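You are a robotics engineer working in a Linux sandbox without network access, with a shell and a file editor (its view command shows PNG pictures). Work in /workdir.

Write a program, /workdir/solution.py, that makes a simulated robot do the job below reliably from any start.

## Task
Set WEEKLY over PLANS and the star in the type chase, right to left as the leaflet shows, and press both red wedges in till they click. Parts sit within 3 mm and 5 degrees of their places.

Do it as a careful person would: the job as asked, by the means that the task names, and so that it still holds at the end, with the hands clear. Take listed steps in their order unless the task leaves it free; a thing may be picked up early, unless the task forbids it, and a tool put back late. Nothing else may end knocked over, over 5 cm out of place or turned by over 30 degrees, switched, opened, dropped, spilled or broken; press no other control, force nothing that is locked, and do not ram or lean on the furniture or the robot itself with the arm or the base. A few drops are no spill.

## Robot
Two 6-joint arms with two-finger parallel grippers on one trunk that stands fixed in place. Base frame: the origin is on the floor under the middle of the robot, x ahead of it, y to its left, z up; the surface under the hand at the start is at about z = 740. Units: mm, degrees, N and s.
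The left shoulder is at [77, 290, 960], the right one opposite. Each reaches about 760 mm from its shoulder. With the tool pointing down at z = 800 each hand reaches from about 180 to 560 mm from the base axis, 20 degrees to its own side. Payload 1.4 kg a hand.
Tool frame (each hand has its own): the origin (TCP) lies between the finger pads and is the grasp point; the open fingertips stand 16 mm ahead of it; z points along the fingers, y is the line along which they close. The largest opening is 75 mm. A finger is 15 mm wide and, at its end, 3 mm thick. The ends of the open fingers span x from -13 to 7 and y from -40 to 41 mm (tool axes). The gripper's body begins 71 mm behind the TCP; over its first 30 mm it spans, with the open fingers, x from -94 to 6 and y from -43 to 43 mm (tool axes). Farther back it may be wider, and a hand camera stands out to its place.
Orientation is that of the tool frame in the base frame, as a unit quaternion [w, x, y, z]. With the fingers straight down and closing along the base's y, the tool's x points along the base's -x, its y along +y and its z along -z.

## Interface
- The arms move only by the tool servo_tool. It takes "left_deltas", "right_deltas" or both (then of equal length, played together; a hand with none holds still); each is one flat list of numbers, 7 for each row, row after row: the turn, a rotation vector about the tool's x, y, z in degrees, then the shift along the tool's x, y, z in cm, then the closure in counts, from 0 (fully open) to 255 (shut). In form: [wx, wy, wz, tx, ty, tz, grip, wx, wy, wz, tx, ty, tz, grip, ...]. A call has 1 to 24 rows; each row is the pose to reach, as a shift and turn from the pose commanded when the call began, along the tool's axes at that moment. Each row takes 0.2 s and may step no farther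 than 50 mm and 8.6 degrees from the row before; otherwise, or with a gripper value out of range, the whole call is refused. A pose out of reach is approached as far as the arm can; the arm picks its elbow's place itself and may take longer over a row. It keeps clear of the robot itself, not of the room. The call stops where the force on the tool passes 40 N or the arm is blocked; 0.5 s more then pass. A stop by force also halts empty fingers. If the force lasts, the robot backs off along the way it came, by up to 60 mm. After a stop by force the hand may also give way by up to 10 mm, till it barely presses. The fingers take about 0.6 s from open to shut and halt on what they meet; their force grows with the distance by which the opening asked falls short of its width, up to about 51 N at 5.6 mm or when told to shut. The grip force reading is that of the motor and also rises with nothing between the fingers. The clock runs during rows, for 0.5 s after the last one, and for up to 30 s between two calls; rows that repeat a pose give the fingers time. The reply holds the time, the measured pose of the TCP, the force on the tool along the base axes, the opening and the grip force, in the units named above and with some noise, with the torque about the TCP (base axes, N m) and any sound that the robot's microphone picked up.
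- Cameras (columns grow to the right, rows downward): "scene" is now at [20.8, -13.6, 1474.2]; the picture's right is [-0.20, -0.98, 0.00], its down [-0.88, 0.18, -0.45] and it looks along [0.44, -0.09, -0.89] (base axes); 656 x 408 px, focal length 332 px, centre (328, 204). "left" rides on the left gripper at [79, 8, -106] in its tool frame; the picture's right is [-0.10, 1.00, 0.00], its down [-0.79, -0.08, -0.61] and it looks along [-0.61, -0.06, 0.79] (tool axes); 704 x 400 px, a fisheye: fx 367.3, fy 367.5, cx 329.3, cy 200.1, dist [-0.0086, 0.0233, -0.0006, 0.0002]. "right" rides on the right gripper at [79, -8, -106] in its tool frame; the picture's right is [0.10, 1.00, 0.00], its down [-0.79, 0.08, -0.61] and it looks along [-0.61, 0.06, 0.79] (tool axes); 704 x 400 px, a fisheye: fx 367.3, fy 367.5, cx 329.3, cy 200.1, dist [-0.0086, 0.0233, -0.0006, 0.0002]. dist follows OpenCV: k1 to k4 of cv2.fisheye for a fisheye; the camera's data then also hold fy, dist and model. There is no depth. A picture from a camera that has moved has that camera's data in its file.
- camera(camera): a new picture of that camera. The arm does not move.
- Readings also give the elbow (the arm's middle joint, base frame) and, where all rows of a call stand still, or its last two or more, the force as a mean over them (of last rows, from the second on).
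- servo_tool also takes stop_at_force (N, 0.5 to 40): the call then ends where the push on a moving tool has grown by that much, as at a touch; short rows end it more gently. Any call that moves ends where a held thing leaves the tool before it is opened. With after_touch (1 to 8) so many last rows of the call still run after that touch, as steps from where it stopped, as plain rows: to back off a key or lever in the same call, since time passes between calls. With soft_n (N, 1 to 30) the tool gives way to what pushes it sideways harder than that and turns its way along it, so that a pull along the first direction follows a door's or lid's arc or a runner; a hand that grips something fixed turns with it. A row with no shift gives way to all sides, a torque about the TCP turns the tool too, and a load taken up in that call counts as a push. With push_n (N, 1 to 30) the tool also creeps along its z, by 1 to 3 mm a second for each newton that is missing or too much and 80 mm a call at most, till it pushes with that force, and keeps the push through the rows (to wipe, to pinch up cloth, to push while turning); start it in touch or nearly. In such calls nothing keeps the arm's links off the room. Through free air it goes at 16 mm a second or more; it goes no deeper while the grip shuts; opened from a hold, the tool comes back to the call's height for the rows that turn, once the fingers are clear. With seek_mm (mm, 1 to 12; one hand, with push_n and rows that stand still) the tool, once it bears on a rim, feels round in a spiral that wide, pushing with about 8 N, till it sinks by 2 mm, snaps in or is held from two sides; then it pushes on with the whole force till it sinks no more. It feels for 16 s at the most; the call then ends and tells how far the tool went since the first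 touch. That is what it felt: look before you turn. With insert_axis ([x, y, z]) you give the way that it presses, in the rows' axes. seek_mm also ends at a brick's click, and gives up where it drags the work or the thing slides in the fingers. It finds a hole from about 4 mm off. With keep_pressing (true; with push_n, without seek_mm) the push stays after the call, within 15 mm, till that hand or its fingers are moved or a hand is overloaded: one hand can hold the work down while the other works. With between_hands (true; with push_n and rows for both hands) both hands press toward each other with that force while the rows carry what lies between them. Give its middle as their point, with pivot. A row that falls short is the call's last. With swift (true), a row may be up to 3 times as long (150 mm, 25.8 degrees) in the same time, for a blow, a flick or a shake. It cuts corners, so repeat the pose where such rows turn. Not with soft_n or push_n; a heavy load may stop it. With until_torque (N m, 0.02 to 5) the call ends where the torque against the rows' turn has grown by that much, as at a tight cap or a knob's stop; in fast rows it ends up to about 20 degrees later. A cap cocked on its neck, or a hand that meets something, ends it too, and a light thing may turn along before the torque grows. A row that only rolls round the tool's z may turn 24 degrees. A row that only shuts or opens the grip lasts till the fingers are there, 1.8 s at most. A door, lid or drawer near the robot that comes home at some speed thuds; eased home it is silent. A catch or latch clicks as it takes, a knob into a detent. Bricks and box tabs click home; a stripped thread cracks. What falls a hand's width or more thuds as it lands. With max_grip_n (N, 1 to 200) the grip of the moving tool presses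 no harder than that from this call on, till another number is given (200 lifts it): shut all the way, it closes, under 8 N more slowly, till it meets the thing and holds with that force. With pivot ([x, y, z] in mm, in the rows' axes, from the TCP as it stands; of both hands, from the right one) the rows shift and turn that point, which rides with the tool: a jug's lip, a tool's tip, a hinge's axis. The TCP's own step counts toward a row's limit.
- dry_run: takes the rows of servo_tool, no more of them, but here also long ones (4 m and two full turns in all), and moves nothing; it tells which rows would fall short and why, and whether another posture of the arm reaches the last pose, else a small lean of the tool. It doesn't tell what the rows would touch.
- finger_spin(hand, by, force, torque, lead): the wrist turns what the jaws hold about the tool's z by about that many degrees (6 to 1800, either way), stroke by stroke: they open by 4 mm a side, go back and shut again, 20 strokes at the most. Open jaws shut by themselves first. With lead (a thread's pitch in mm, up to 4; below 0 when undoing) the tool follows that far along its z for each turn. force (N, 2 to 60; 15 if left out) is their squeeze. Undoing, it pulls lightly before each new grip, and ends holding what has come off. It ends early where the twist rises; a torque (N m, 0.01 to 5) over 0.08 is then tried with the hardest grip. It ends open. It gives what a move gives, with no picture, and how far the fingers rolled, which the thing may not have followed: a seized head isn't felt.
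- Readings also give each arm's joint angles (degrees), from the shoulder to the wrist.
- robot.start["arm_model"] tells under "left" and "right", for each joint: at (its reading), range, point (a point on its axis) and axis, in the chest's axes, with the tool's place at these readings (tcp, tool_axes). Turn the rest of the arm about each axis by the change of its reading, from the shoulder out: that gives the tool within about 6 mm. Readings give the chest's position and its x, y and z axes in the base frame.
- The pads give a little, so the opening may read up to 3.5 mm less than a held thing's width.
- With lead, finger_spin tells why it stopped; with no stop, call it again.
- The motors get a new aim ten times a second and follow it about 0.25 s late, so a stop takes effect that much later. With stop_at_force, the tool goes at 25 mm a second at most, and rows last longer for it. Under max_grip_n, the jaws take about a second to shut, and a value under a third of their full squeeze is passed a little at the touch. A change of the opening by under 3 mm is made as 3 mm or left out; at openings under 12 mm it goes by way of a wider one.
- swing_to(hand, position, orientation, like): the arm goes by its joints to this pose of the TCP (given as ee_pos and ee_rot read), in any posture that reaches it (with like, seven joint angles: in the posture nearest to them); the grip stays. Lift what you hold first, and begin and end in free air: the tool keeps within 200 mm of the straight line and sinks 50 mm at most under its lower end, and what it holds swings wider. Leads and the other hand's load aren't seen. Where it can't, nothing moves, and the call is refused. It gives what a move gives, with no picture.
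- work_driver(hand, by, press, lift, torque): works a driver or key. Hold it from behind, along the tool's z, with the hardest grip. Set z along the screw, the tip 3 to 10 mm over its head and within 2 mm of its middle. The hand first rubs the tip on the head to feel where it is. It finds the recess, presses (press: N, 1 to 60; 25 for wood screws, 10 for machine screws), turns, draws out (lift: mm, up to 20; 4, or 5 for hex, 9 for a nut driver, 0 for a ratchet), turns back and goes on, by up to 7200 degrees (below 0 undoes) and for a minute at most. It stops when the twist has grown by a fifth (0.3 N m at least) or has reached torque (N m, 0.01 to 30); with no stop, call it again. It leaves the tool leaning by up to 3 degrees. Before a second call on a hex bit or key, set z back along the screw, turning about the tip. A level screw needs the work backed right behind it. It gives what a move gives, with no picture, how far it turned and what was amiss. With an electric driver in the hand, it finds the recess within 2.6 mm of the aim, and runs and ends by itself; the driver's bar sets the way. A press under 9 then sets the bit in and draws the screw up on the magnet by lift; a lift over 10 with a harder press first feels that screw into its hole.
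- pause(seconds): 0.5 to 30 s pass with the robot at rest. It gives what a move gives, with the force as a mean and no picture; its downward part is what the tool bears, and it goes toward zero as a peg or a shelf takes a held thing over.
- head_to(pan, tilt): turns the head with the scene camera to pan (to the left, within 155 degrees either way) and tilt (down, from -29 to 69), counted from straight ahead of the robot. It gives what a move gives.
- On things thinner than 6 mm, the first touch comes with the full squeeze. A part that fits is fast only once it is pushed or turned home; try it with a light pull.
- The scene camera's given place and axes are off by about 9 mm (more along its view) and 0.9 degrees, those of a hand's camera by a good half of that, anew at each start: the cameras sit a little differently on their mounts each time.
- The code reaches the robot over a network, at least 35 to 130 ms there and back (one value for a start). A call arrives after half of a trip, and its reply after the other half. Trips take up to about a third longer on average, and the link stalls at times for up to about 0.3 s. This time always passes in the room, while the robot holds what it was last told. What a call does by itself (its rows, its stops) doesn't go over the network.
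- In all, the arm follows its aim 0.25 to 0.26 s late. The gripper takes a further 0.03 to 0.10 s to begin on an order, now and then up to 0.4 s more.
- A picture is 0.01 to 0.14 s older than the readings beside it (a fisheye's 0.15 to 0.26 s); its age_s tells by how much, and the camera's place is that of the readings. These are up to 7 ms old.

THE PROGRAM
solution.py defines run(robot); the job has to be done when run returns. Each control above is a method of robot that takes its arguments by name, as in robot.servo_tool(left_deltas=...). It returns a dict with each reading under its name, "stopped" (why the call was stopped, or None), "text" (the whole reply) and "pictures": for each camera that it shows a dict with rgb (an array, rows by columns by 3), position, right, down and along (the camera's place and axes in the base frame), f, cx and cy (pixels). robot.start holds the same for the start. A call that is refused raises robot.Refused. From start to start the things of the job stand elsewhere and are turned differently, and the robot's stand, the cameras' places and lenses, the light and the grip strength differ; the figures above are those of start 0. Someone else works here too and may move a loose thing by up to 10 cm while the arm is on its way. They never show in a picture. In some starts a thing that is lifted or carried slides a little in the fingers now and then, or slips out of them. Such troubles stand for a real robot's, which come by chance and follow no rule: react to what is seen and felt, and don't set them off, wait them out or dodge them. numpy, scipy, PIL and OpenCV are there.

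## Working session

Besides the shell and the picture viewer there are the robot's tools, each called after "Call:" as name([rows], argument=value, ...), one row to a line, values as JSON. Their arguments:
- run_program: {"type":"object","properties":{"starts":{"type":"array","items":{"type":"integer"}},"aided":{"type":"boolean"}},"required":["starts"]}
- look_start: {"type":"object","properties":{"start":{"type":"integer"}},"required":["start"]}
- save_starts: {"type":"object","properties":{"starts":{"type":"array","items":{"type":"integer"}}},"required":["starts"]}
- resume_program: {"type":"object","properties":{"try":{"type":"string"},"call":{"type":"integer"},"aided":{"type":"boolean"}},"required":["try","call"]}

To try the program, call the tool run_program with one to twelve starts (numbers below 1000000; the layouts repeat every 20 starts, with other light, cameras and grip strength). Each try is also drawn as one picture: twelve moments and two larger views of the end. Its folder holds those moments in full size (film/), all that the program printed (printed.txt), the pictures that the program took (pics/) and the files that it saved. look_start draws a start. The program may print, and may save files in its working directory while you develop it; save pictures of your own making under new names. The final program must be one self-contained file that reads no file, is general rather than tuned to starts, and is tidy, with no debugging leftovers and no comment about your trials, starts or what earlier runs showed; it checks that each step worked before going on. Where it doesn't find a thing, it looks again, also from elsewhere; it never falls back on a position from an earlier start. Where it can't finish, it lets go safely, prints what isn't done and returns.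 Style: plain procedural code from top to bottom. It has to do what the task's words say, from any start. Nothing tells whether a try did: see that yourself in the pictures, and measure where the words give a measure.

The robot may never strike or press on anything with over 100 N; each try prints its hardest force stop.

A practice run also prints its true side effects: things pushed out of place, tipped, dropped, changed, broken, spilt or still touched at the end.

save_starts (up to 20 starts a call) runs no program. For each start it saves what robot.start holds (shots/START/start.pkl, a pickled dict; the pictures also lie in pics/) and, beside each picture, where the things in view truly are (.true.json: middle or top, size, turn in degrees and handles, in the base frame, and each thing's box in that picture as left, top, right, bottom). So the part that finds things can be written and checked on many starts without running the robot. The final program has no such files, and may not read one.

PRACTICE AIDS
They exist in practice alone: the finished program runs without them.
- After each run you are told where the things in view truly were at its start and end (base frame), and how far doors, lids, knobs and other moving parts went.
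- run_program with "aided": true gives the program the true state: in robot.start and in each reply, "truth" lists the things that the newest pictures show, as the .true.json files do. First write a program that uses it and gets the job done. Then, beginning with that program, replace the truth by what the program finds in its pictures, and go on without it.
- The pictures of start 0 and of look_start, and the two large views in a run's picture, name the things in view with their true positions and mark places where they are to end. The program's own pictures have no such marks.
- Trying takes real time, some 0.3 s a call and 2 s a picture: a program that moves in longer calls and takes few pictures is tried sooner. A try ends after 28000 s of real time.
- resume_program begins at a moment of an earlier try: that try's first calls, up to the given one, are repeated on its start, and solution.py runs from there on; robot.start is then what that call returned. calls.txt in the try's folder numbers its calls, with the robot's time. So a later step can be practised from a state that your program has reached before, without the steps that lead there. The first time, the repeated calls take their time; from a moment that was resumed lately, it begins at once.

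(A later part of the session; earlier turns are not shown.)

View /workdir/runs/021_start43/film.png

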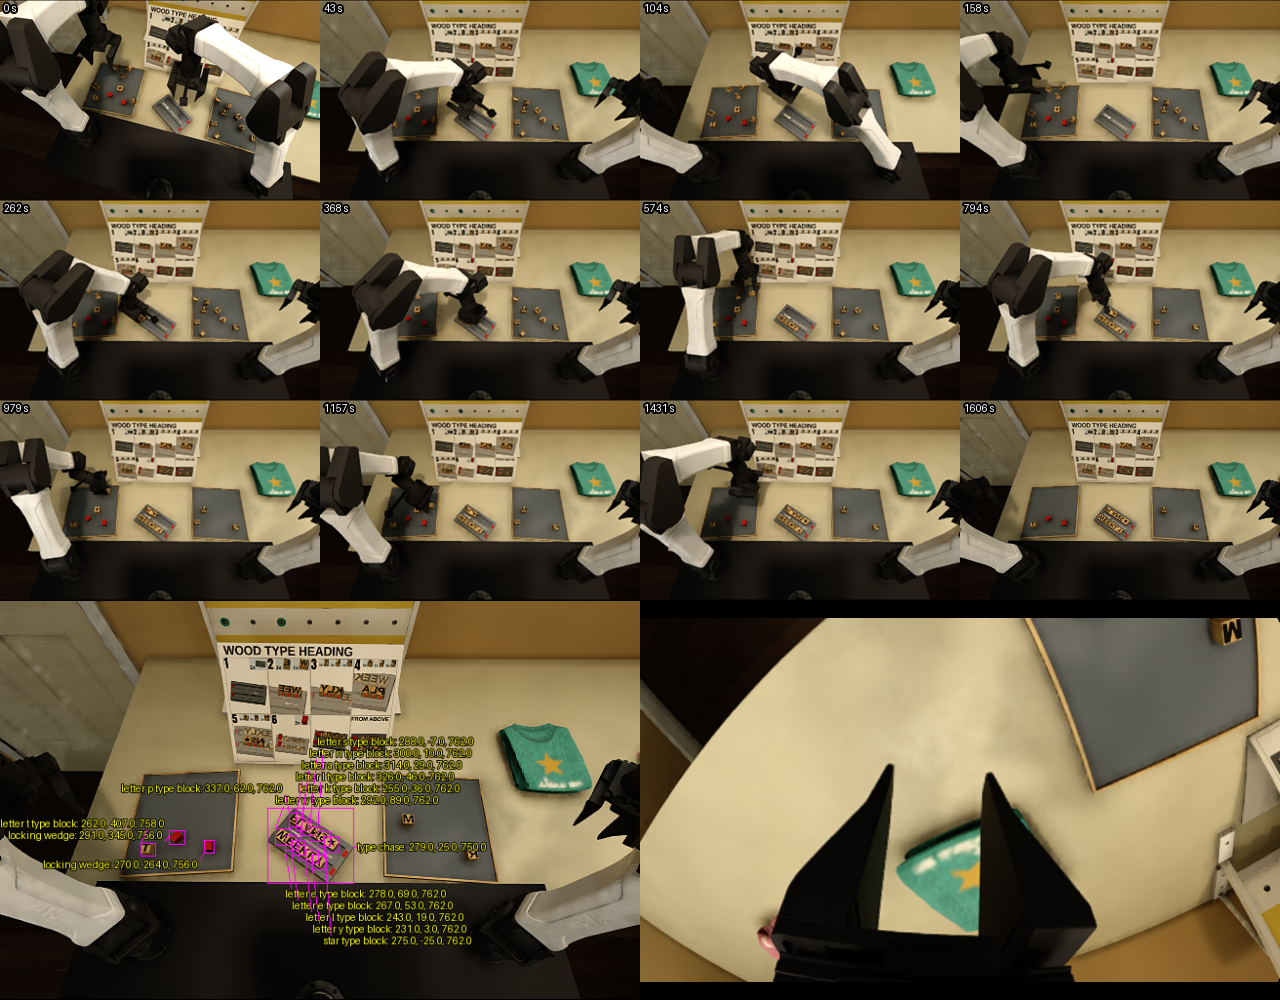

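```bash
cd /workdir; wc -l src/*.py; cat src/p1.py
```

```text
    69 src/dbg.py
   295 src/p1.py
   329 src/p2.py
   194 src/p3.py
   315 src/p4.py
   159 src/p5.py
   452 src/p6.py
    69 src/x1.py
    30 src/x2.py
    43 src/x3.py
    45 src/x4.py
    25 src/x5.py
     2 src/x6.py
    24 src/x7.py
    24 src/x8.py
  2075 total
"""Sets WEEKLY over PLANS and the star in the type chase and locks both lines with the red wedges.

Lengths are in mm and angles in degrees; a pose is a 4 x 4 matrix. The arms' readings are some degrees off, so
each arm is first calibrated against the chase, and every grip and every setting is aimed from a fresh picture.
"""
import itertools
import re
from types import SimpleNamespace

import cv2
import numpy as np
from numpy.linalg import inv, norm
from scipy.ndimage import median_filter, minimum_filter1d
from scipy.optimize import least_squares
from scipy.spatial.transform import Rotation

S = SimpleNamespace()  # the robot and all that is known about the room; filled in by start_up


# ---------------------------------------------------------------- poses

def shift(x, y, z):
    m = np.eye(4)
    m[:3, 3] = x, y, z
    return m


def turn(axis, degrees):
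    c, s = np.cos(np.radians(degrees)), np.sin(np.radians(degrees))
    i, j = (axis + 1) % 3, (axis + 2) % 3
    m = np.eye(4)
    m[i, i], m[i, j], m[j, i], m[j, j] = c, -s, s, c
    return m


def pose(v):
    """The pose given by a rotation vector and a shift."""
    m = shift(*v[3:6])
    m[:3, :3] = cv2.Rodrigues(np.radians(v[:3]).astype(float))[0]
    return m


def twist(m):
    """The rotation vector and the shift of a pose."""
    return np.r_[Rotation.from_matrix(m[:3, :3]).as_rotvec(degrees=True), m[:3, 3]]


def place(m, points):
    return np.asarray(points, float) @ m[:3, :3].T + m[:3, 3]


def raised(m, height):
    return shift(0, 0, height) @ m


def apart(a, b):
    """The level distance between two poses."""
    return norm(a[:2, 3] - b[:2, 3])


def unit(v):
    return v / (norm(v, axis=-1, keepdims=True) + 1e-9)


# ---------------------------------------------------------------- the arms' geometry

SIDE = {'left': 1, 'right': -1}
DOWN = np.diag([-1., 1, -1, 1])
JOINT_LOW = np.array([-100, -50, -62, -170, -60, -113])
JOINT_HIGH = np.array([100, 100, 78, -10, 60, 113])
PLAY = np.array([-.38, -.08, 0, -.1, -.15, -.1])  # a link trails its motor by this share of the motor's own lag
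# Balls that cover the hand (tool x, y, z, radius) and the box that covers the robot's own front.
HAND_BALLS = np.array([[-15, 0, -8, 65], [92, 0, -128, 28], [-50, 0, -88, 92], [-43, 0, -164, 84],
                       [-5, 41, -56, 44], [-5, -41, -56, 44]])
BODY_LOW, BODY_HIGH = np.array([-200, -429, 815]), np.array([142, 429, 856])
HAND_CORNERS = np.array([(0, 0, 16)] + [corner for y in (-1, 1) for corner in (
    (-94, 43 * y, -71), (6, 50 * y, -65), (-94, 43 * y, -200), (104, 22 * y, -88))])


def shoulder(hand):
    return shift(60, 300 * SIDE[hand], 960)


def forward(hand, q):
    """The tool's pose as it is read at the joint angles q."""
    return (shoulder(hand) @ turn(2, q[0]) @ shift(20, 0, 0) @ turn(1, q[1]) @ shift(0, 0, 264) @ turn(1, q[2])
            @ shift(245, 0, 60) @ turn(1, q[3]) @ shift(0, 0, -74) @ turn(0, q[4]) @ turn(2, q[5])
            @ shift(-44, 0, -166.3) @ DOWN)


def inverse(hand, m):
    """The joint angles at which the tool is read at pose m; beyond reach the arm is stretched toward it."""
    wrist = inv(shoulder(hand)) @ m @ DOWN @ shift(44, 0, 166.3)
    swing = np.degrees(np.arctan2(wrist[1, 3], wrist[0, 3]))
    w = turn(2, -swing) @ wrist
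    pitch = np.arctan2(w[0, 2], w[2, 2])
    out, up = w[0, 3] - 20 + 74 * np.sin(pitch), w[2, 3] + 74 * np.cos(pitch)
    forearm = np.hypot(245, 60)
    bend = np.arccos(np.clip((out ** 2 + up ** 2 - 264 ** 2 - forearm ** 2) / (2 * 264 * forearm), -1, 1))
    lift = np.arctan2(out, up) - np.arctan2(forearm * np.sin(bend), 264 + forearm * np.cos(bend))
    elbow = bend - np.arctan2(245, 60)
    return np.r_[swing, np.degrees([lift, elbow, pitch - lift - elbow, np.arcsin(np.clip(-w[1, 2], -1, 1)),
                                    np.arctan2(w[1, 0], w[1, 1])])]


def base_error(hand, error):
    return shoulder(hand) @ pose(error[6:12]) @ inv(shoulder(hand))


def true_tool(hand, q, error):
    """Where the tool truly is, given the joints' offsets and the error of the arm's base."""
    return base_error(hand, error) @ forward(hand, q + error[:6])


def joints_for(hand, m):
    """The readings at which the tool is truly at pose m."""
    arm = S.arms[hand]
    return inverse(hand, arm.base_inverse @ m) - arm.error[:6]


def strain(hand, m):
    """How awkward a pose of the tool is: 0 is easy, infinite is out of reach or too near the robot or the table."""
    q = joints_for(hand, m)
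    spare = np.minimum(q - JOINT_LOW, JOINT_HIGH - q)
    if spare.min() < 0:
        return np.inf
    corners = place(m, HAND_CORNERS)
    balls = place(forward(hand, q), HAND_BALLS[:, :3])
    room = (norm(balls - np.clip(balls, BODY_LOW, BODY_HIGH), axis=1) - HAND_BALLS[:, 3]).min()
    if room < 9 or corners[1:, 2].min() < TABLE + 16:
        return np.inf
    too_far = (corners[:, 0] - np.interp(corners[:, 1], MAP_Y, S.back) - LEAFLET_LEAN * (corners[:, 2] - TABLE)).max()
    return ((np.maximum(0, 1 - spare / [10, 10, 25, 8, 10, 8]) ** 2).sum() * 3 + max(0, 1 - room / 28) * 4
            + max(0, TABLE + 45 - corners[1:, 2].min()) / 12 + max(0, too_far + 12) ** 2 / 50)


# ---------------------------------------------------------------- moving the arms

FRICTION = np.array([.34, 1.4, .8, .72, .72, .72])  # how far a joint trails its command
SAG = np.array([0, -.15, -.2, 0, 0, 0])
STIFFNESS = np.array([1400, 1400, 1400, 175, 175, 175])  # N mm for each degree that a joint is off its command


def read_pose(reply, hand):
    w, x, y, z = reply[hand + '_ee_rot']
    m = shift(*reply[hand + '_ee_pos'])
    m[:3, :3] = Rotation.from_quat([x, y, z, w]).as_matrix()
    return m


def listen(reply):
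    """Keeps count of the wedges that are locked: one snaps as it takes and pops as it comes free."""
    for sound in re.findall(r'\b(snap|pop)\b', reply['text']):
        S.locked = max(0, S.locked + (1 if sound == 'snap' else -1))


def take_readings(reply):
    for hand, arm in S.arms.items():
        arm.q = inverse(hand, read_pose(reply, hand))
        arm.width = reply[hand + '_width']
    S.reply = reply
    listen(reply)


def link_angles(hand):
    arm = S.arms[hand]
    return arm.q + PLAY * np.clip(arm.aim - arm.q, -1, 1)


def tool(hand):
    return true_tool(hand, link_angles(hand), S.arms[hand].error)


def send(hand, aims, **options):
    """Commands the joint angles one after the other, in as many rows and calls as they need."""
    arm = S.arms[hand]
    steps = []
    for a, b in zip([arm.aim] + aims, aims):
        step = twist(inv(forward(hand, a)) @ forward(hand, b))
        count = 1 + int(max(norm(step[:3]) / 8.2, norm(step[3:]) / 47))
        steps += [a + (b - a) * (i + 1) / count for i in range(count)]
    for first in range(0, len(steps), 20):
        origin, rows = inv(forward(hand, arm.aim)), []
        for aim in steps[first:first + 20]:
            v = twist(origin @ forward(hand, aim))
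            rows += [*v[:3].tolist(), *(v[3:] / 10).tolist(), arm.grip]
        reply = S.robot.servo_tool(**{hand + '_deltas': rows}, **options)
        take_readings(reply)
        arm.aim, arm.still = aim, len(steps) > 2 and np.allclose(steps[-3], aim)
        if reply['stopped'] or any('out of reach' in key for key in reply):
            arm.aim, arm.lost, arm.stopped_at = arm.q, True, tool(hand)
            return False
    return True


def drive(hand, path, hold=2, start=None, leans=None):
    """Takes the joints along a path; each command leads its joint by what friction holds it back."""
    arm = S.arms[hand]
    last = link_angles(hand) if start is None else start
    lead, aims = np.clip(arm.aim - SAG - arm.q, -FRICTION, FRICTION) * .5, []
    for q, lean in zip(path, leans or itertools.repeat(0)):
        moving = abs(q - last) > .04
        lead = np.where(moving, FRICTION * np.sign(q - last), lead)
        last = np.where(moving, q, last)
        aims.append(np.clip(q - PLAY * np.clip(lead + lean, -1, 1) + lead + lean + SAG, JOINT_LOW - 4, JOINT_HIGH + 4))
    return send(hand, aims + aims[-1:] * hold)


def glide(hand, goals, step=10., hold=2, start=None):
    """Moves the tool in straight lines through the goals, by about step mm a row."""
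    last, path = tool(hand) if start is None else start, []
    for goal in goals:
        v = twist(inv(last) @ goal)
        count = 1 + int(max(norm(v[:3]) / 4, norm(v[3:]) / step))
        path += [joints_for(hand, last @ pose(v * (i + 1) / count)) for i in range(count)]
        last = goal
    return drive(hand, path, hold, None if start is None else joints_for(hand, start))


def bear(hand, stages, point, rows=3):
    """Takes the tool from the first stage (pose, force) through the others, pushing at a point (tool axes)."""
    error, path, leans = S.arms[hand].error, [], []
    for (a, first), (b, second) in zip(stages, stages[1:]):
        for t in np.arange(1, rows + 1) / rows:
            q = joints_for(hand, a @ pose(twist(inv(a) @ b) * t))
            levers = np.array([place(true_tool(hand, q + e, error), point) for e in np.eye(6) * .1])
            levers = (levers - place(true_tool(hand, q, error), point)) / np.radians(.1)
            path.append(q)
            leans.append(levers @ (first + (second - first) * t) / STIFFNESS)
    return drive(hand, path, 2, joints_for(hand, stages[0][0]), leans)


def travel(hand, goal):
    """Takes the tool to a pose above the work by its joints, keeping it at its height and off the robot."""
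    arm = S.arms[hand]
    here = tool(hand)
    a, b = link_angles(hand), joints_for(hand, goal)
    count = 3 + int(max(abs(b - a).max() / 6, norm(goal[:3, 3] - here[:3, 3]) / 35))
    path = []
    for t in (1 - np.cos(np.linspace(0, np.pi, count + 1)[1:])) / 2:
        m = true_tool(hand, a + (b - a) * t, arm.error)
        m[2, 3] = here[2, 3] + (goal[2, 3] - here[2, 3]) * t
        for dx, dz in sorted(itertools.product(range(0, 90, 10), range(0, 50, 10)), key=sum):
            if t > .999 or strain(hand, shift(dx, 0, dz) @ m) < np.inf:
                m = shift(dx, 0, dz) @ m
                break
        path.append(joints_for(hand, m))
    drive(hand, path, hold=3)
    if arm.lost or abs(arm.aim - arm.q).max() > 3.2:
        find_command(hand)
        drive(hand, [link_angles(hand) + (b - link_angles(hand)) * t for t in (.3, .7, 1)], hold=3)


def find_command(hand):
    """After a stop the commanded pose is unknown; this sets it to where the tool is."""
    arm = S.arms[hand]
    here = read_pose(S.reply, hand)
    try:
        take_readings(S.robot.swing_to(hand=hand, position=S.reply[hand + '_ee_pos'],
                                       orientation=S.reply[hand + '_ee_rot'], like=S.reply[hand + '_joint angles']))
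        arm.aim, arm.lost = inverse(hand, here), False
    except S.robot.Refused:
        pass


def settle(hand, goal, within, tries=5):
    """Corrects the tool's pose till it is within the given errors: turn, then x, y and z of the tool."""
    arm, within, urge = S.arms[hand], np.r_[2., 2., within], np.zeros(6)
    for _ in range(tries):
        q, back = link_angles(hand), inv(tool(hand))
        miss = twist(back @ goal) / within
        if (abs(miss) < 1).all():
            return
        rates = np.stack([twist(back @ true_tool(hand, q + .1 * e, arm.error)) / .1 / within for e in np.eye(6)], 1)
        options = []
        for chosen in list(itertools.product((0, 1), repeat=6))[1:]:  # each joint that moves brings its own scatter
            change = np.linalg.lstsq(rates * chosen, miss, rcond=None)[0]
            options.append((norm(rates @ change - miss) ** 2 + (.2 * norm(rates * chosen)) ** 2, change))
        change = min(options, key=lambda option: option[0])[1]
        urge = np.where(urge * change > 1e-6, urge, 0)
        drive(hand, [q + change], leans=[urge])
        note('settle', miss * within, change, link_angles(hand) - q, arm.aim - arm.q) if _ >= 2 else 0
        urge = np.where((link_angles(hand) - q) * change < .3 * change ** 2, np.clip(urge + change / 2, -.6, .6), 0)


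def grip_count(width):
    return int(round(255 * (1 - width / 75)))


def open_to(hand, width, rows=2):
    arm = S.arms[hand]
    arm.grip = grip_count(width)
    send(hand, [arm.aim] * rows)
```

```bash
cd /workdir; cat src/p2.py src/p3.py
```

```text
# ---------------------------------------------------------------- the things

TABLE, TRAY = 740, 746
CELL = 4  # of the map of the table, whose rows run along x
MAP_X, MAP_Y = np.arange(140, 741, CELL), np.arange(-600, 601, CELL)
LEAFLET_LEAN = .3
CHASE_HALF, CHASE_HEIGHT = (89.1, 52), 20  # its frame: the middle of its top, x against the arrow
CHANNEL_END, CHANNEL_MIDDLE, CHANNEL_HALF, CHANNEL_DEPTH = 75.05, 26.05, 12.35, 10
LINES = {1: 'WEEKLY', -1: 'PLANS*'}
WEDGE, BLANK = 'wedge', 'blank'  # a blank is a block whose face is not uppermost
WIDTH = {'W': 28.9, 'E': 19.6, 'K': 22., 'L': 17.8, 'Y': 21.5, 'P': 19.7, 'A': 23., 'N': 24.4, 'S': 18., '*': 26.6,
         'M': 27., 'R': 22., 'T': 21., WEDGE: 18., BLANK: 21.}
RELIEF = 2  # how far a letter's face stands above its wood
# The letters' faces as they are seen from above, that is mirrored; a bar parts an outline from its hole.
FACES = {
    'W': '-8.4,-10 -3.1,-10 0,4.5 3.1,-10 8.4,-10 13.2,10 8.8,10 5.6,-5 2.5,10 -2.5,10 -5.6,-5 -8.8,10 -13.2,10',
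    'E': '-8.1,-10 8.1,-10 8.1,10 -7.7,10 -7.7,6.4 3.8,6.4 3.8,2 -7,2 -7,-1.7 3.8,-1.7 3.8,-6.4 -8.1,-6.4',
    'K': '5.2,-10 9.6,-10 9.6,10 5.2,10 5.2,.9 -3.4,10 -9,10 -.4,1.5 -9.6,-10 -4.3,-10 3.2,-.8 5.2,-3',
    'L': '-7.5,-10 7.5,-10 7.5,10 3,10 3,-6.5 -7.5,-6.5',
    'Y': '-2.3,-10 2.3,-10 2.3,-1.8 9.4,10 4.6,10 0,2 -4.6,10 -9.4,10 -2.3,-1.8',
    'P': '4.1,-10 8.4,-10 8.4,10 -1.4,10 -5.1,9.3 -7.9,7.3 -8.5,3.7 -7.8,.1 -5.1,-2.4 -1.6,-3.2 4.1,-3.2 | '
         '4.1,6.5 4.1,.5 -1.3,.5 -3.4,1.5 -3.9,3.6 -3.2,5.6 -1.2,6.5',
    'A': '-10.1,-10 -5.6,-10 -3.9,-4.9 3.9,-4.9 5.6,-10 10.1,-10 2.7,10 -2.7,10 | -2.8,-1.6 0,6.9 2.8,-1.6',
    'N': '-10.5,-10 -4.3,-10 5.8,4.7 5.8,-10 10.5,-10 10.5,10 4.3,10 -5.8,-4.7 -5.8,10 -10.5,10',
    'S': '-3.7,4.3 -2.4,6.4 -.2,6.9 1.9,6.3 2.5,5 2.2,2.7 .3,2.4 -5.8,.4 -7.5,-1.8 -7.6,-5.2 -6.9,-8 -3.8,-10 '
         '-.2,-10.3 3.5,-9.8 6.6,-7.9 7.7,-4.7 4.2,-3.9 2.5,-6.4 -.2,-6.9 -2.8,-6.5 -3.7,-4.8 -3.3,-2.5 -1.1,-2.1 '
         '4.9,-.1 6.8,2.3 6.8,5.3 5.9,8.1 3.2,9.9 -.2,10.2 -3.9,9.9 -6.5,8.1 -7.3,5',
    '*': '0,10.4 -2.9,2.9 -11,2.5 -4.7,-2.5 -6.8,-10.4 0,-5.9 6.8,-10.4 4.7,-2.5 11,2.5 2.9,2.9',
    'M': '-11.9,-10 -7.5,-10 -7.5,6.6 -2,-10 2,-10 7.5,6.6 7.5,-10 11.9,-10 11.9,10 5.1,10 0,-4.4 -5.1,10 -11.9,10',
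    'R': '5,-10 9.4,-10 9.4,10 -2.1,10 -5.7,9.2 -8.1,7 -8.5,3.7 -7.6,.4 -4.5,-2 -9.4,-10 -4.4,-10 0,-2.6 5,-2.6 | '
         '5,6.6 5,1.1 -1.7,1.1 -3.5,2.2 -3.9,3.8 -3.4,5.5 -1.7,6.6',
    'T': '-2.3,-10 2.3,-10 2.3,6.5 8.9,6.5 8.9,10 -8.9,10 -8.9,6.5 -2.3,6.5'}
OUTLINES = {name: [np.array([point.split(',') for point in loop.split()], float) for loop in text.split('|')]
            for name, text in FACES.items()}
TAPER = np.array([2.9, .6, 7.6])  # of the wedge's foot: by how much it narrows along x and y, and its height
CORNERS = np.array(list(itertools.product((-1, 1), repeat=3)))
# The right hand's fingers as its camera sees them (tool axes, y from each finger's inner face).
FINGER_CHAINS = [
    (-1, [(2.7, -25.1, -67.3), (4.6, -23.8, -49.3), (5.5, -7.4, -11.8), (5.1, -2.6, 16.8), (3.6, .15, 17.5),
          (-10, .64, 12), (-41.6, -1.06, -24.5)]),
    (-1, [(5.8, 9.1, -63.7), (5.5, 31.6, -63.5)]),
    (-1, [(1.6, 35.9, -63), (2.6, 35.5, -71.4)]),
    (1, [(-43.9, 1.8, -27.2), (-8, -.14, 14), (4.3, .43, 16.5), (5.4, 3.1, 16), (5.6, 7.8, -11.7),
         (5.7, 25.3, -54), (5.4, 25.5, -67.1)])]


def half_size(name):
    """A part's frame is at its middle, with x along its line and z out of its face."""
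    return np.array([WIDTH[name] / 2, 12, 10.5 if name == WEDGE else 11.5])


def solid(name):
    """The corners of a part's wood, or of the wedge."""
    half = half_size(name)
    points = CORNERS * half
    if name != WEDGE:
        return np.minimum(points, half - [0, 0, RELIEF])
    foot = points[points[:, 2] < 0]
    return np.vstack([points[points[:, 2] > 0], foot + TAPER * [0, 0, 1], foot - np.sign(foot) * TAPER * [1, 1, 0]])


def slot(name, line, index):
    """The place of a part in the chase's frame."""
    before = sum(WIDTH[letter] + .2 for letter in LINES[line][:index])
    x = CHANNEL_END - before - WIDTH[name] / 2 if name != WEDGE else -before / 2
    return shift(x, line * CHANNEL_MIDDLE, half_size(name)[2] - CHANNEL_DEPTH)


# ---------------------------------------------------------------- pictures

def camera_pose(picture):
    m = shift(*picture['position'])
    m[:3, :3] = Rotation.from_matrix(np.c_[picture['right'], picture['down'], picture['along']]).as_matrix()
    return m


def photograph(camera):
    reply = S.robot.camera(camera=camera)
    listen(reply)
    return reply['pictures'][camera]


def make_view(picture, camera):
    rgb = picture['rgb'].astype(np.float32)
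    return SimpleNamespace(lens=picture, rgb=rgb, camera=camera, hidden=np.zeros(rgb.shape[:2], np.uint8),
                           light=cv2.GaussianBlur(((rgb + 4) / 120) ** 2.2, (0, 0), .7))


def look(hand):
    """A picture from a hand's camera, with the camera's true pose and the fingers marked as hiding things."""
    arm = S.arms[hand]
    if not arm.still:
        take_readings(S.robot.pause(seconds=.6))
        arm.still = True
    picture = photograph(hand)
    arm.q = inverse(hand, camera_pose(picture) @ inv(arm.given_mount))
    view = make_view(picture, tool(hand) @ arm.mount)
    view.hand, view.q, view.tool, view.width = hand, link_angles(hand), tool(hand), arm.width
    hide_fingers(view, 2 if arm.calibrated else 16)
    return view


def project(view, points):
    """The pixels of points given in the base frame."""
    lens = view.lens
    x, y, z = np.moveaxis(place(inv(view.camera), points), -1, 0)
    if 'dist' in lens:
        r = np.hypot(x, y) + 1e-9
        angle = np.arctan2(r, z)
        scale = angle * np.polyval([*lens['dist'][::-1], 1], angle ** 2) / r
    else:
        scale = 1 / np.maximum(z, 1)
    return np.stack([lens['f'] * x * scale + lens['cx'], lens.get('fy', lens['f']) * y * scale + lens['cy']], -1)


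def finger_chains(hand, width):
    chains = [np.array(chain) + [0, side * width / 2, 0] for side, chain in FINGER_CHAINS]
    return chains if hand == 'right' else [chain[::-1] * [1, -1, 1] for chain in chains]


def hide_fingers(view, margin):
    chains = finger_chains(view.hand, view.width)
    for chain in (chains[0], chains[3]):
        outline = project(view, place(view.tool, chain))
        outline = np.vstack([outline, [outline[-1, 0], 500], [outline[0, 0], 500]]).astype(np.int32)
        cv2.fillPoly(view.hidden, [outline], 1)
        cv2.polylines(view.hidden, [outline], True, 1, 2 * margin)
    view.hidden[315:] = 1
    view.room = cv2.distanceTransform(np.pad(1 - view.hidden[1:-1, 1:-1], 1), cv2.DIST_L2, 3)  # to the nearest of those


def hidden_by(view, parts):
    """The view's hidden pixels together with those of the given parts (name, pose)."""
    hidden = view.hidden.copy()
    for name, m in parts:
        pixels = project(view, place(m, CORNERS * (half_size(name) + 1.5)))
        cv2.fillConvexPoly(hidden, cv2.convexHull(pixels.astype(np.int32)), 1)
    return hidden


def flatten(view, frame, half_x, half_y, scale):
    """The picture of the frame's xy plane as seen square on, with x to the right and y downward."""
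    xs, ys = (np.arange(-round(half * scale), round(half * scale) + 1) / scale for half in (half_x, half_y))
    x, y = np.meshgrid(xs, ys)
    pixels = project(view, place(frame, np.stack([x, y, 0 * x], -1))).astype(np.float32)
    rgb = cv2.remap(view.rgb, pixels, None, cv2.INTER_LINEAR, borderMode=cv2.BORDER_REPLICATE)
    return rgb, cv2.remap(view.hidden, pixels, None, cv2.INTER_NEAREST, borderValue=1) == 0


# ---------------------------------------------------------------- fitting models to edges

BRIGHT, WARM, RED, ANY = np.full(3, 1 / 3), np.array([.6, .4, 0]), np.array([.8, -.5, -.3]), np.zeros(3)


def edges(a, b, colour, step):
    """Points on the edges from a to b, as rows of point, direction and the colour that is stronger to their left."""
    length = norm(b - a, axis=1)
    span = np.maximum(length - 1.5, 0)
    count = np.maximum(1, np.round(span / step)).astype(int)
    edge = np.repeat(np.arange(len(a)), count)
    share = (np.arange(len(edge)) - (np.cumsum(count) - count)[edge] + .5) / count[edge] - .5
    along = unit(b - a)[edge]
    return np.c_[(a + b)[edge] / 2 + along * (share * span[edge])[:, None], along, np.tile(colour, (len(edge), 1))]


def loop_edges(loop, z, eye):
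    """The ends of a level outline's edges, and how far the eye lies to the right of each."""
    a = np.c_[np.asarray(loop, float), np.full(len(loop), float(z))]
    b = np.roll(a, -1, 0)
    return a, b, np.cross(eye - a, unit(b - a))[:, 2]


def rectangle(x, y, half_x, half_y):
    return np.array([(-1, -1), (1, -1), (1, 1), (-1, 1)]) * [half_x, half_y] + [x, y]


ARROW = np.array([(24.1, 0), (36.3, -6.05), (36.3, -2), (66.3, -2), (66.3, 2), (36.3, 2), (36.3, 6.05)])
MARKS = [rectangle(-81.95, line * CHANNEL_MIDDLE, 5.15, 9.05) for line in LINES]


def chase_model(view, eye):
    a, b, facing = loop_edges(rectangle(0, 0, *CHASE_HALF), 0, eye)
    far, near, foot = facing < -3, facing > .14 * eye[2], np.array([0, 0, CHASE_HEIGHT])
    rows = [edges(a[far], b[far], ANY, 3), edges(a[near], b[near], BRIGHT, 3),
            edges(a[near] - foot, b[near] - foot, -WARM, 6), edges(*loop_edges(ARROW, 0, eye)[:2], WARM, 1.5)]
    for line, mark in zip(LINES, MARKS):
        rows.append(edges(*loop_edges(mark, 0, eye)[:2], RED, 1.5))
        for z, bevel, colour, step in (0, .3, BRIGHT, 3), (-CHANNEL_DEPTH, 0, -BRIGHT, 6):
            outline = rectangle(0, line * CHANNEL_MIDDLE, CHANNEL_END + bevel, CHANNEL_HALF + bevel)
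            a, b, facing = loop_edges(outline[::-1], z, eye)
            rows.append(edges(a[facing > .14 * eye[2]], b[facing > .14 * eye[2]], colour, step))
    return np.vstack(rows)


def silhouette(points, eye, colour, step=1.5):
    ahead = unit(points.mean(0) - eye)
    right = unit(np.cross(ahead, np.eye(3)[abs(ahead).argmin()]))
    rays = (points - eye) / ((points - eye) @ ahead)[:, None]
    flat = np.c_[rays @ right, rays @ np.cross(right, ahead)].astype(np.float32)
    a = points[cv2.convexHull(flat * 100, returnPoints=False).ravel()]
    return edges(a, np.roll(a, -1, 0), colour, step)


def part_model(name, up=(0, 0, 1)):
    """The edges of a part whose side with the normal up is uppermost."""
    points, top = solid(name), half_size(name)[2]
    axis = np.abs(up).argmax()
    up = np.eye(3)[axis] * np.sign(up[axis])
    roof = points[points @ up > (points @ up).max() - 4.5]
    across = np.roll(up, 1)
    roof = roof[np.arctan2((roof - roof.mean(0)) @ np.cross(up, across), (roof - roof.mean(0)) @ across).argsort()]

    def model(view, eye):
        rows = [silhouette(points, eye, ANY, 2.)]
        if name not in OUTLINES or up[2] < 1:
            a, b = roof, np.roll(roof, -1, 0)
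            near = np.cross(eye - a, unit(b - a)) @ up > .2 * norm(eye)
            rows.append(edges(a[near], b[near], BRIGHT, 1.5))
        for loop in OUTLINES.get(name, []) if eye[2] - top > .25 * norm(eye) else []:
            a, b, facing = loop_edges(loop, top, eye)
            wall = np.outer(facing > 0, [0, 0, RELIEF])
            rows.append(edges(a - wall, b - wall, -WARM, 1.2))
        return np.vstack(rows)
    return model


def find_edges(view, m, rows, reach, hidden):
    """Looks across each model point for its edge: pixel, normal, offset of the edge, weight, and whether in view."""
    points, colour = place(m, rows[:, :3]), rows[:, 6:]
    pixels = project(view, points)
    along = unit(project(view, place(m, rows[:, :3] + .2 * rows[:, 3:6])) - pixels)
    normal = np.c_[-along[:, 1], along[:, 0]]
    offsets = np.arange(-reach - 1.5, reach + 1.6, .5)
    grid = pixels[:, None] + offsets[:, None] * normal[:, None]
    profile = sum(cv2.remap(view.light, (grid + k * along[:, None]).astype(np.float32), None, cv2.INTER_LINEAR,
                            borderMode=cv2.BORDER_REPLICATE) for k in (-1, 0, 1)) / 3
    fall, offsets = profile[:, :-2] - profile[:, 2:], offsets[1:-1]
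    grey = fall.mean(2)
    step = np.where(colour.any(1)[:, None], (fall * colour[:, None]).sum(2),
                    np.hypot(grey, 1.5 * norm(fall - grey[..., None], axis=2)))
    strength = step * 2.5 / (cv2.blur(profile.mean(2), (9, 1))[:, 1:-1] + .01) ** .77
    peak = (step[:, 1:-1] >= step[:, :-2]) & (step[:, 1:-1] > step[:, 2:])
    merit = np.where(peak, strength[:, 1:-1], 0) * np.exp(-(offsets[1:-1] / reach) ** 2)
    i, k = np.arange(len(rows)), merit.argmax(1) + 1
    before, at, after = step[i, k - 1], step[i, k], step[i, k + 1]
    found = offsets[k] + np.clip(.25 * (before - after) / np.minimum(before - 2 * at + after, -1e-6), -.5, .5)
    size = np.array(hidden.shape[::-1])
    column, row = np.clip(np.round(pixels), 0, size - 1).astype(int).T
    seen = ((pixels > 4) & (pixels < size - 5)).all(1) & (hidden[row, column] == 0)
    weight = np.clip(strength[i, k] * np.where(colour.any(1), 3.3, 2.2) - .5, 0, 1) * seen
    return pixels, normal, found, weight * (merit.max(1) > 0), seen


def fit(views, guess, model, sigma, reaches=(5, 3, 2, 2), covers=()):
    """Moves a model from its guessed pose onto the edges in the views; sigma is how far off the guess may be.

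    The result holds the pose, the share of the visible model that lies on edges, how many points do, and the
    support: the share that is near edges among the points that tell of x, or of y if that is less.
    """
    v, prior = np.zeros(6), np.diag(1 / np.square(np.array(sigma, float)))
    hidden = [hidden_by(view, covers) for view in views]
    for reach in reaches:
        m, parts = guess @ pose(v), []
        for view, mask in zip(views, hidden):
            rows = model(view, (inv(m) @ view.camera)[:3, 3])
            pixels, normal, found, weight, seen = find_edges(view, m, rows, reach, mask)
            rates = [((project(view, place(guess @ pose(v + .05 * e), rows[:, :3])) - pixels) * normal).sum(1) / .05
                     for e in np.eye(6)]
            parts.append((np.stack(rates, 1), found, weight, seen))
        rates, found, weight, seen = (np.concatenate(column) for column in zip(*parts))
        change = np.zeros(6)
        for k in range(8):
            trust = weight / (1 + ((found - rates @ change) / max(.6, reach * .6 * .7 ** k)) ** 2) ** 2
            weighted = rates.T * trust * 2
            change = np.linalg.solve(weighted @ rates + prior, weighted @ found - prior @ v)
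        v = v + change
    telling = rates[:, 3:5] ** 2 / (rates[:, 3:5] ** 2 + 1e-9).sum(1, keepdims=True)
    support = (weight * (abs(found - rates @ change) < 1.2)) @ telling / (seen @ telling + 4)
    return SimpleNamespace(pose=guess @ pose(v), share=trust.sum() / max(seen.sum(), 1), points=trust.sum(),
                           support=support.min())


# ---------------------------------------------------------------- finding the chase

def drawn(polygons, frame, half, scale):
    """A square picture of level polygons, given in the frame, in the layout that flatten has."""
    size = 2 * round(half * scale) + 1
    image = np.zeros((size * 4, size * 4), np.uint8)
    loops = [place(frame, np.c_[p, np.zeros(len(p))])[:, :2] * scale * 4 + size * 2 - .5 for p in polygons]
    cv2.fillPoly(image, [np.round(p * 16).astype(np.int32) for p in loops], 255, shift=4)
    return cv2.resize(image, (size, size), interpolation=cv2.INTER_AREA).astype(np.float32) / 255


def colour_ratios(rgb):
    """How warm (red over blue) and how red (red over green) the pixels are, as logarithms."""
    level = np.log(rgb + 6)
    return level[..., 0] - level[..., 2], level[..., 0] - level[..., 1]


def chase_guesses(view, centre, radius, count=3):
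    """The likeliest poses of the chase around a point: a grey frame on the warmer table, with two red marks."""
    scale, half = .25, 116
    frame = shift(centre[0], centre[1], TABLE + CHASE_HEIGHT)
    rgb, seen = flatten(view, frame, radius + half, radius + half, 2 * scale)
    warm, red = colour_ratios(cv2.GaussianBlur(rgb, (0, 0), 1)[::2, ::2])
    seen, grey = seen[::2, ::2], warm + .3 * np.log(rgb[::2, ::2].mean(2) + 6)
    if seen.sum() < 500:
        return []
    low, high = np.percentile(grey[seen], [8, 75])
    grey = (np.clip((high + low - 2 * grey) / (high - low + .01), -1, 1) * seen).astype(np.float32)
    red = (np.clip((red - np.median(red[seen]) - .2) / .4, 0, 1) * seen).astype(np.float32)
    outline, found = rectangle(0, 0, *CHASE_HALF), []
    channels = [rectangle(0, line * CHANNEL_MIDDLE, CHANNEL_END, CHANNEL_HALF) for line in LINES]
    for yaw in range(0, 360, 5):
        m = turn(2, yaw)
        body, marks = drawn([outline] + channels + MARKS, m, half, scale), drawn(MARKS, m, half, scale)
        ring = drawn([rectangle(0, 0, 103, 66), rectangle(0, 0, 91, 54)], m, half, scale)
        score = (cv2.matchTemplate(grey, body / body.sum() - ring / ring.sum(), cv2.TM_CCORR)
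                 + cv2.matchTemplate(red, marks / marks.sum(), cv2.TM_CCORR))
        _, best, _, at = cv2.minMaxLoc(score)
        x, y = (np.array(at) - (score.shape[0] - 1) / 2) / scale
        found.append((best, frame @ shift(x, y, 0) @ m))
    guesses = []
    for _, m in sorted(found, key=lambda f: -f[0]):
        if len(guesses) < count and all(apart(m, g) > 25 or m[:2, 0] @ g[:2, 0] < .95 for g in guesses):
            guesses.append(m)
    return guesses


# ---------------------------------------------------------------- looking and calibrating

CLEAR = 815  # the TCP's height when it travels over the work


def rise(hand, height=CLEAR):
    here = tool(hand)
    if here[2, 3] < height - 6:
        glide(hand, [raised(here, height - here[2, 3])], hold=0)


def go(hand, goal):
    """Goes up, over and to a pose, once the other hand is out of the way."""
    for other in SIDE:
        if other != hand:
            park(other)
    S.arms[hand].parked = False
    rise(hand)
    travel(hand, goal)


def park(hand):
    if not S.arms[hand].parked:
        rise(hand, CLEAR + 30)
        here = tool(hand)
        if here[2, 3] < 890:
            travel(hand, shift(340, 290 * SIDE[hand], 890) @ DOWN)
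        travel(hand, shift(255, 490 * SIDE[hand], 930) @ turn(2, 40 * SIDE[hand]) @ DOWN)
        S.arms[hand].parked = True


def viewpoint(hand, target, distance, roll=0, lean=0, off_axis=20):
    """An easy pose, near the wished roll and lean, from which the camera sees the target above the fingers."""
    x, y = target[:2] - shoulder(hand)[:2, 3]
    seen_at = S.arms[hand].mount[:3, 3] + distance * turn(1, -off_axis)[:3, 2]
    options = []
    for r, n in itertools.product(range(-105, 106, 15), (-36, -24, -12, 0, 12, 24)):
        m = shift(*target) @ turn(2, np.degrees(np.arctan2(y, x)) + r) @ DOWN @ turn(1, n) @ shift(*-seen_at)
        m[2, 3] = max(m[2, 3], CLEAR - 10)
        options.append((strain(hand, m) + abs(r - roll) / 25 + abs(n - lean) / 12, m))
    cost, m = min(options, key=lambda option: option[0])
    return m if cost < 15 else None


def set_parts():
    """The parts that have been set, with their poses."""
    return [(name, S.chase @ m) for name, m in S.set.values()]


def fit_chase(view, guess, sigma, reaches, held=()):
    covers = [(name, guess @ m) for name, m in S.set.values()] + list(held)
    return fit([view], guess, chase_model, sigma, reaches, covers)


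def search_chase(view, centre, radius, sigma=(.3, .3, 10, 20, 20, 2), reaches=(7, 4, 3, 2)):
    fits = [fit_chase(view, guess, sigma, reaches) for guess in chase_guesses(view, centre, radius)]
    return max((f for f in fits if f.share > .42 and f.points > 45), key=lambda f: f.points, default=None)


def level(m, z):
    """The pose set level at that height."""
    return shift(m[0, 3], m[1, 3], z) @ turn(2, np.degrees(np.arctan2(m[1, 0], m[0, 0])))


def overview():
    picture = photograph('scene')
    return make_view(picture, camera_pose(picture))


def spot_chase():
    """Finds the chase roughly with the head's camera, with both hands out of the way."""
    for hand in SIDE:
        park(hand)
    for pan, tilt in (0, 63), (20, 56), (-20, 56):
        S.robot.head_to(pan=pan, tilt=tilt)
        found = search_chase(overview(), (400, 0), 260, (1, 1, 5, 10, 10, 5), (3, 2, 2))
        if found:
            S.chase = level(found.pose, TABLE + CHASE_HEIGHT)
            return
    raise RuntimeError('the chase is not to be seen')


def calibrate_mount(hand, views):
    """Finds where the camera sits on the hand from the outline of the fingers."""
    arm = S.arms[hand]
    to_camera = inv(arm.given_mount)
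    views = [SimpleNamespace(lens=v.lens, light=v.light, width=v.width, camera=np.eye(4), hidden=0 * v.hidden)
             for v in views]

    def model(view, _):
        chains = [place(to_camera, chain) for chain in finger_chains(hand, view.width)]
        return edges(np.vstack([c[:-1] for c in chains]), np.vstack([c[1:] for c in chains]), BRIGHT, 2.5)

    rough = max((fit(views[:3], shift(x, y, 0), model, (.1, .1, .1, 5, 5, 7), (14, 8, 4, 3))
                 for x, y in itertools.product((-5, 0, 5), repeat=2)), key=lambda found: found.points)
    arm.mount = arm.given_mount @ inv(fit(views, rough.pose, model, (.3, .3, .3, 4, 4, 6), (3, 2, 2)).pose)


def solve_arm(hand, sightings):
    """Fits the arm's errors to sightings of the chase (joint angles, chase as the camera saw it).

    Returns the worst misfit, in mm.
    """
    arm = S.arms[hand]
    usual = np.r_[.15, .9, 0, 0, 0, 0, 0, -.95, 0, 0, 0, 0, np.zeros(9)]
    freedom = np.r_[.3, .5, .5, 4, 2.5, 3, .2, .4, .1, 30, 30, 30, [.25] * 3, [.7 if arm.calibrated else 5] * 3,
                    20, 50, 50]
    middle = np.array([0, 20, 5, -25, 0, 0.])  # about here the TCP is read where it truly is

    def chase(x):
        return S.chase @ turn(2, x[18]) @ shift(x[19], x[20], 0)

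    def misfits(x):
        return np.array([twist(inv(chase(x)) @ true_tool(hand, q, x) @ arm.mount @ pose(x[12:18]) @ seen)
                         for q, seen in sightings]) / [.17, .17, .17, .5, .5, .5]

    def residuals(x):
        drift = (true_tool(hand, middle, x) - forward(hand, middle))[:3, 3]
        return np.r_[misfits(x).ravel(), (x - usual) / freedom, drift / 3]

    x = least_squares(residuals, np.r_[arm.error, np.zeros(9)], x_scale=freedom, max_nfev=12).x
    worst = abs(misfits(x)).max() / 2
    arm.error, arm.base_inverse, S.chase = x[:12], inv(base_error(hand, x)), chase(x)
    if arm.calibrated:
        arm.mount = arm.mount @ pose(x[12:18])
    return worst


def table_colour(view, chase):
    """Samples of the table's colour from around the chase."""
    rgb, seen = flatten(view, raised(chase, -CHASE_HEIGHT), 125, 88, .25)
    seen[5:-5, 5:-5] = False
    return rgb[seen]


def calibrate(hand):
    """Looks at the chase from all round and works out where the hand and its camera truly are."""
    arm = S.arms[hand]
    for _ in range(3):
        views, sightings, colours, arm.calibrated, arm.mount = [], [], [], False, arm.given_mount
        for roll, lean, distance, width in ((0, 0, 280, 75), (-50, 12, 250, 75), (-100, -12, 220, 50),
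                                            (-30, -24, 220, 75), (20, 12, 200, 50), (55, -24, 230, 75),
                                            (100, 0, 210, 75), (0, -12, 200, 34)):
            goal = viewpoint(hand, S.chase[:3, 3], distance, roll * SIDE[hand], lean)
            if goal is None:
                continue
            arm.grip = grip_count(width)
            go(hand, goal)
            views.append(look(hand))
            found = search_chase(views[-1], S.chase[:2, 3], 130, (6, 6, 10, 20, 20, 20), (14, 10, 7, 4, 3, 2, 2))
            if found:
                sightings.append((views[-1].q, inv(views[-1].camera) @ found.pose))
                solve_arm(hand, sightings)
                colours.append(table_colour(views[-1], found.pose))
        if len(sightings) >= 4:
            calibrate_mount(hand, views)
            arm.calibrated, arm.table = True, np.median(np.vstack(colours), axis=0)
            worst = solve_arm(hand, sightings)
            arm.open_view = make_view(views[0].lens, tool(hand) @ arm.mount)
            arm.open_view.hand, arm.open_view.tool, arm.open_view.width = hand, tool(hand), 75
            hide_fingers(arm.open_view, 2)
            note('cal', hand, len(sightings), worst, arm.error, twist(inv(arm.given_mount) @ arm.mount), twist(S.chase))
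            if worst < 3:
                return
        arm.error, arm.base_inverse = np.zeros(12), np.eye(4)
        spot_chase()
    raise RuntimeError(f'the {hand} arm could not be calibrated against the chase')


def start_up(robot):
    S.robot, S.arms, S.set, S.parts, S.failures, S.locked = robot, {}, {}, [], [], 0
    S.votes = np.zeros((len(MAP_Y), len(MAP_X), 3), int)
    S.back = S.paper = np.full(len(MAP_Y), 1e3)
    for hand in SIDE:
        here = read_pose(robot.start, hand)
        mount = inv(here) @ camera_pose(robot.start['pictures'][hand])
        S.arms[hand] = SimpleNamespace(aim=inverse(hand, here), grip=0, error=np.zeros(12), base_inverse=np.eye(4),
                                       given_mount=mount, mount=mount, calibrated=False, parked=False, lost=False,
                                       still=True, stopped_at=None)
    take_readings(robot.start)
    for hand in SIDE:
        find_command(hand)
    spot_chase()
    find_leaflet()
    calibrate('left')
    by_left = S.chase
    calibrate('right')
    if apart(by_left, S.chase) < 22 and by_left[:3, 0] @ S.chase[:3, 0] > .999:  # one frame for both arms
        arm = S.arms['right']
        arm.base_inverse = arm.base_inverse @ S.chase @ inv(by_left)
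        arm.error[6:] = twist(inv(shoulder('right')) @ inv(arm.base_inverse) @ shoulder('right'))
        S.chase = by_left
```

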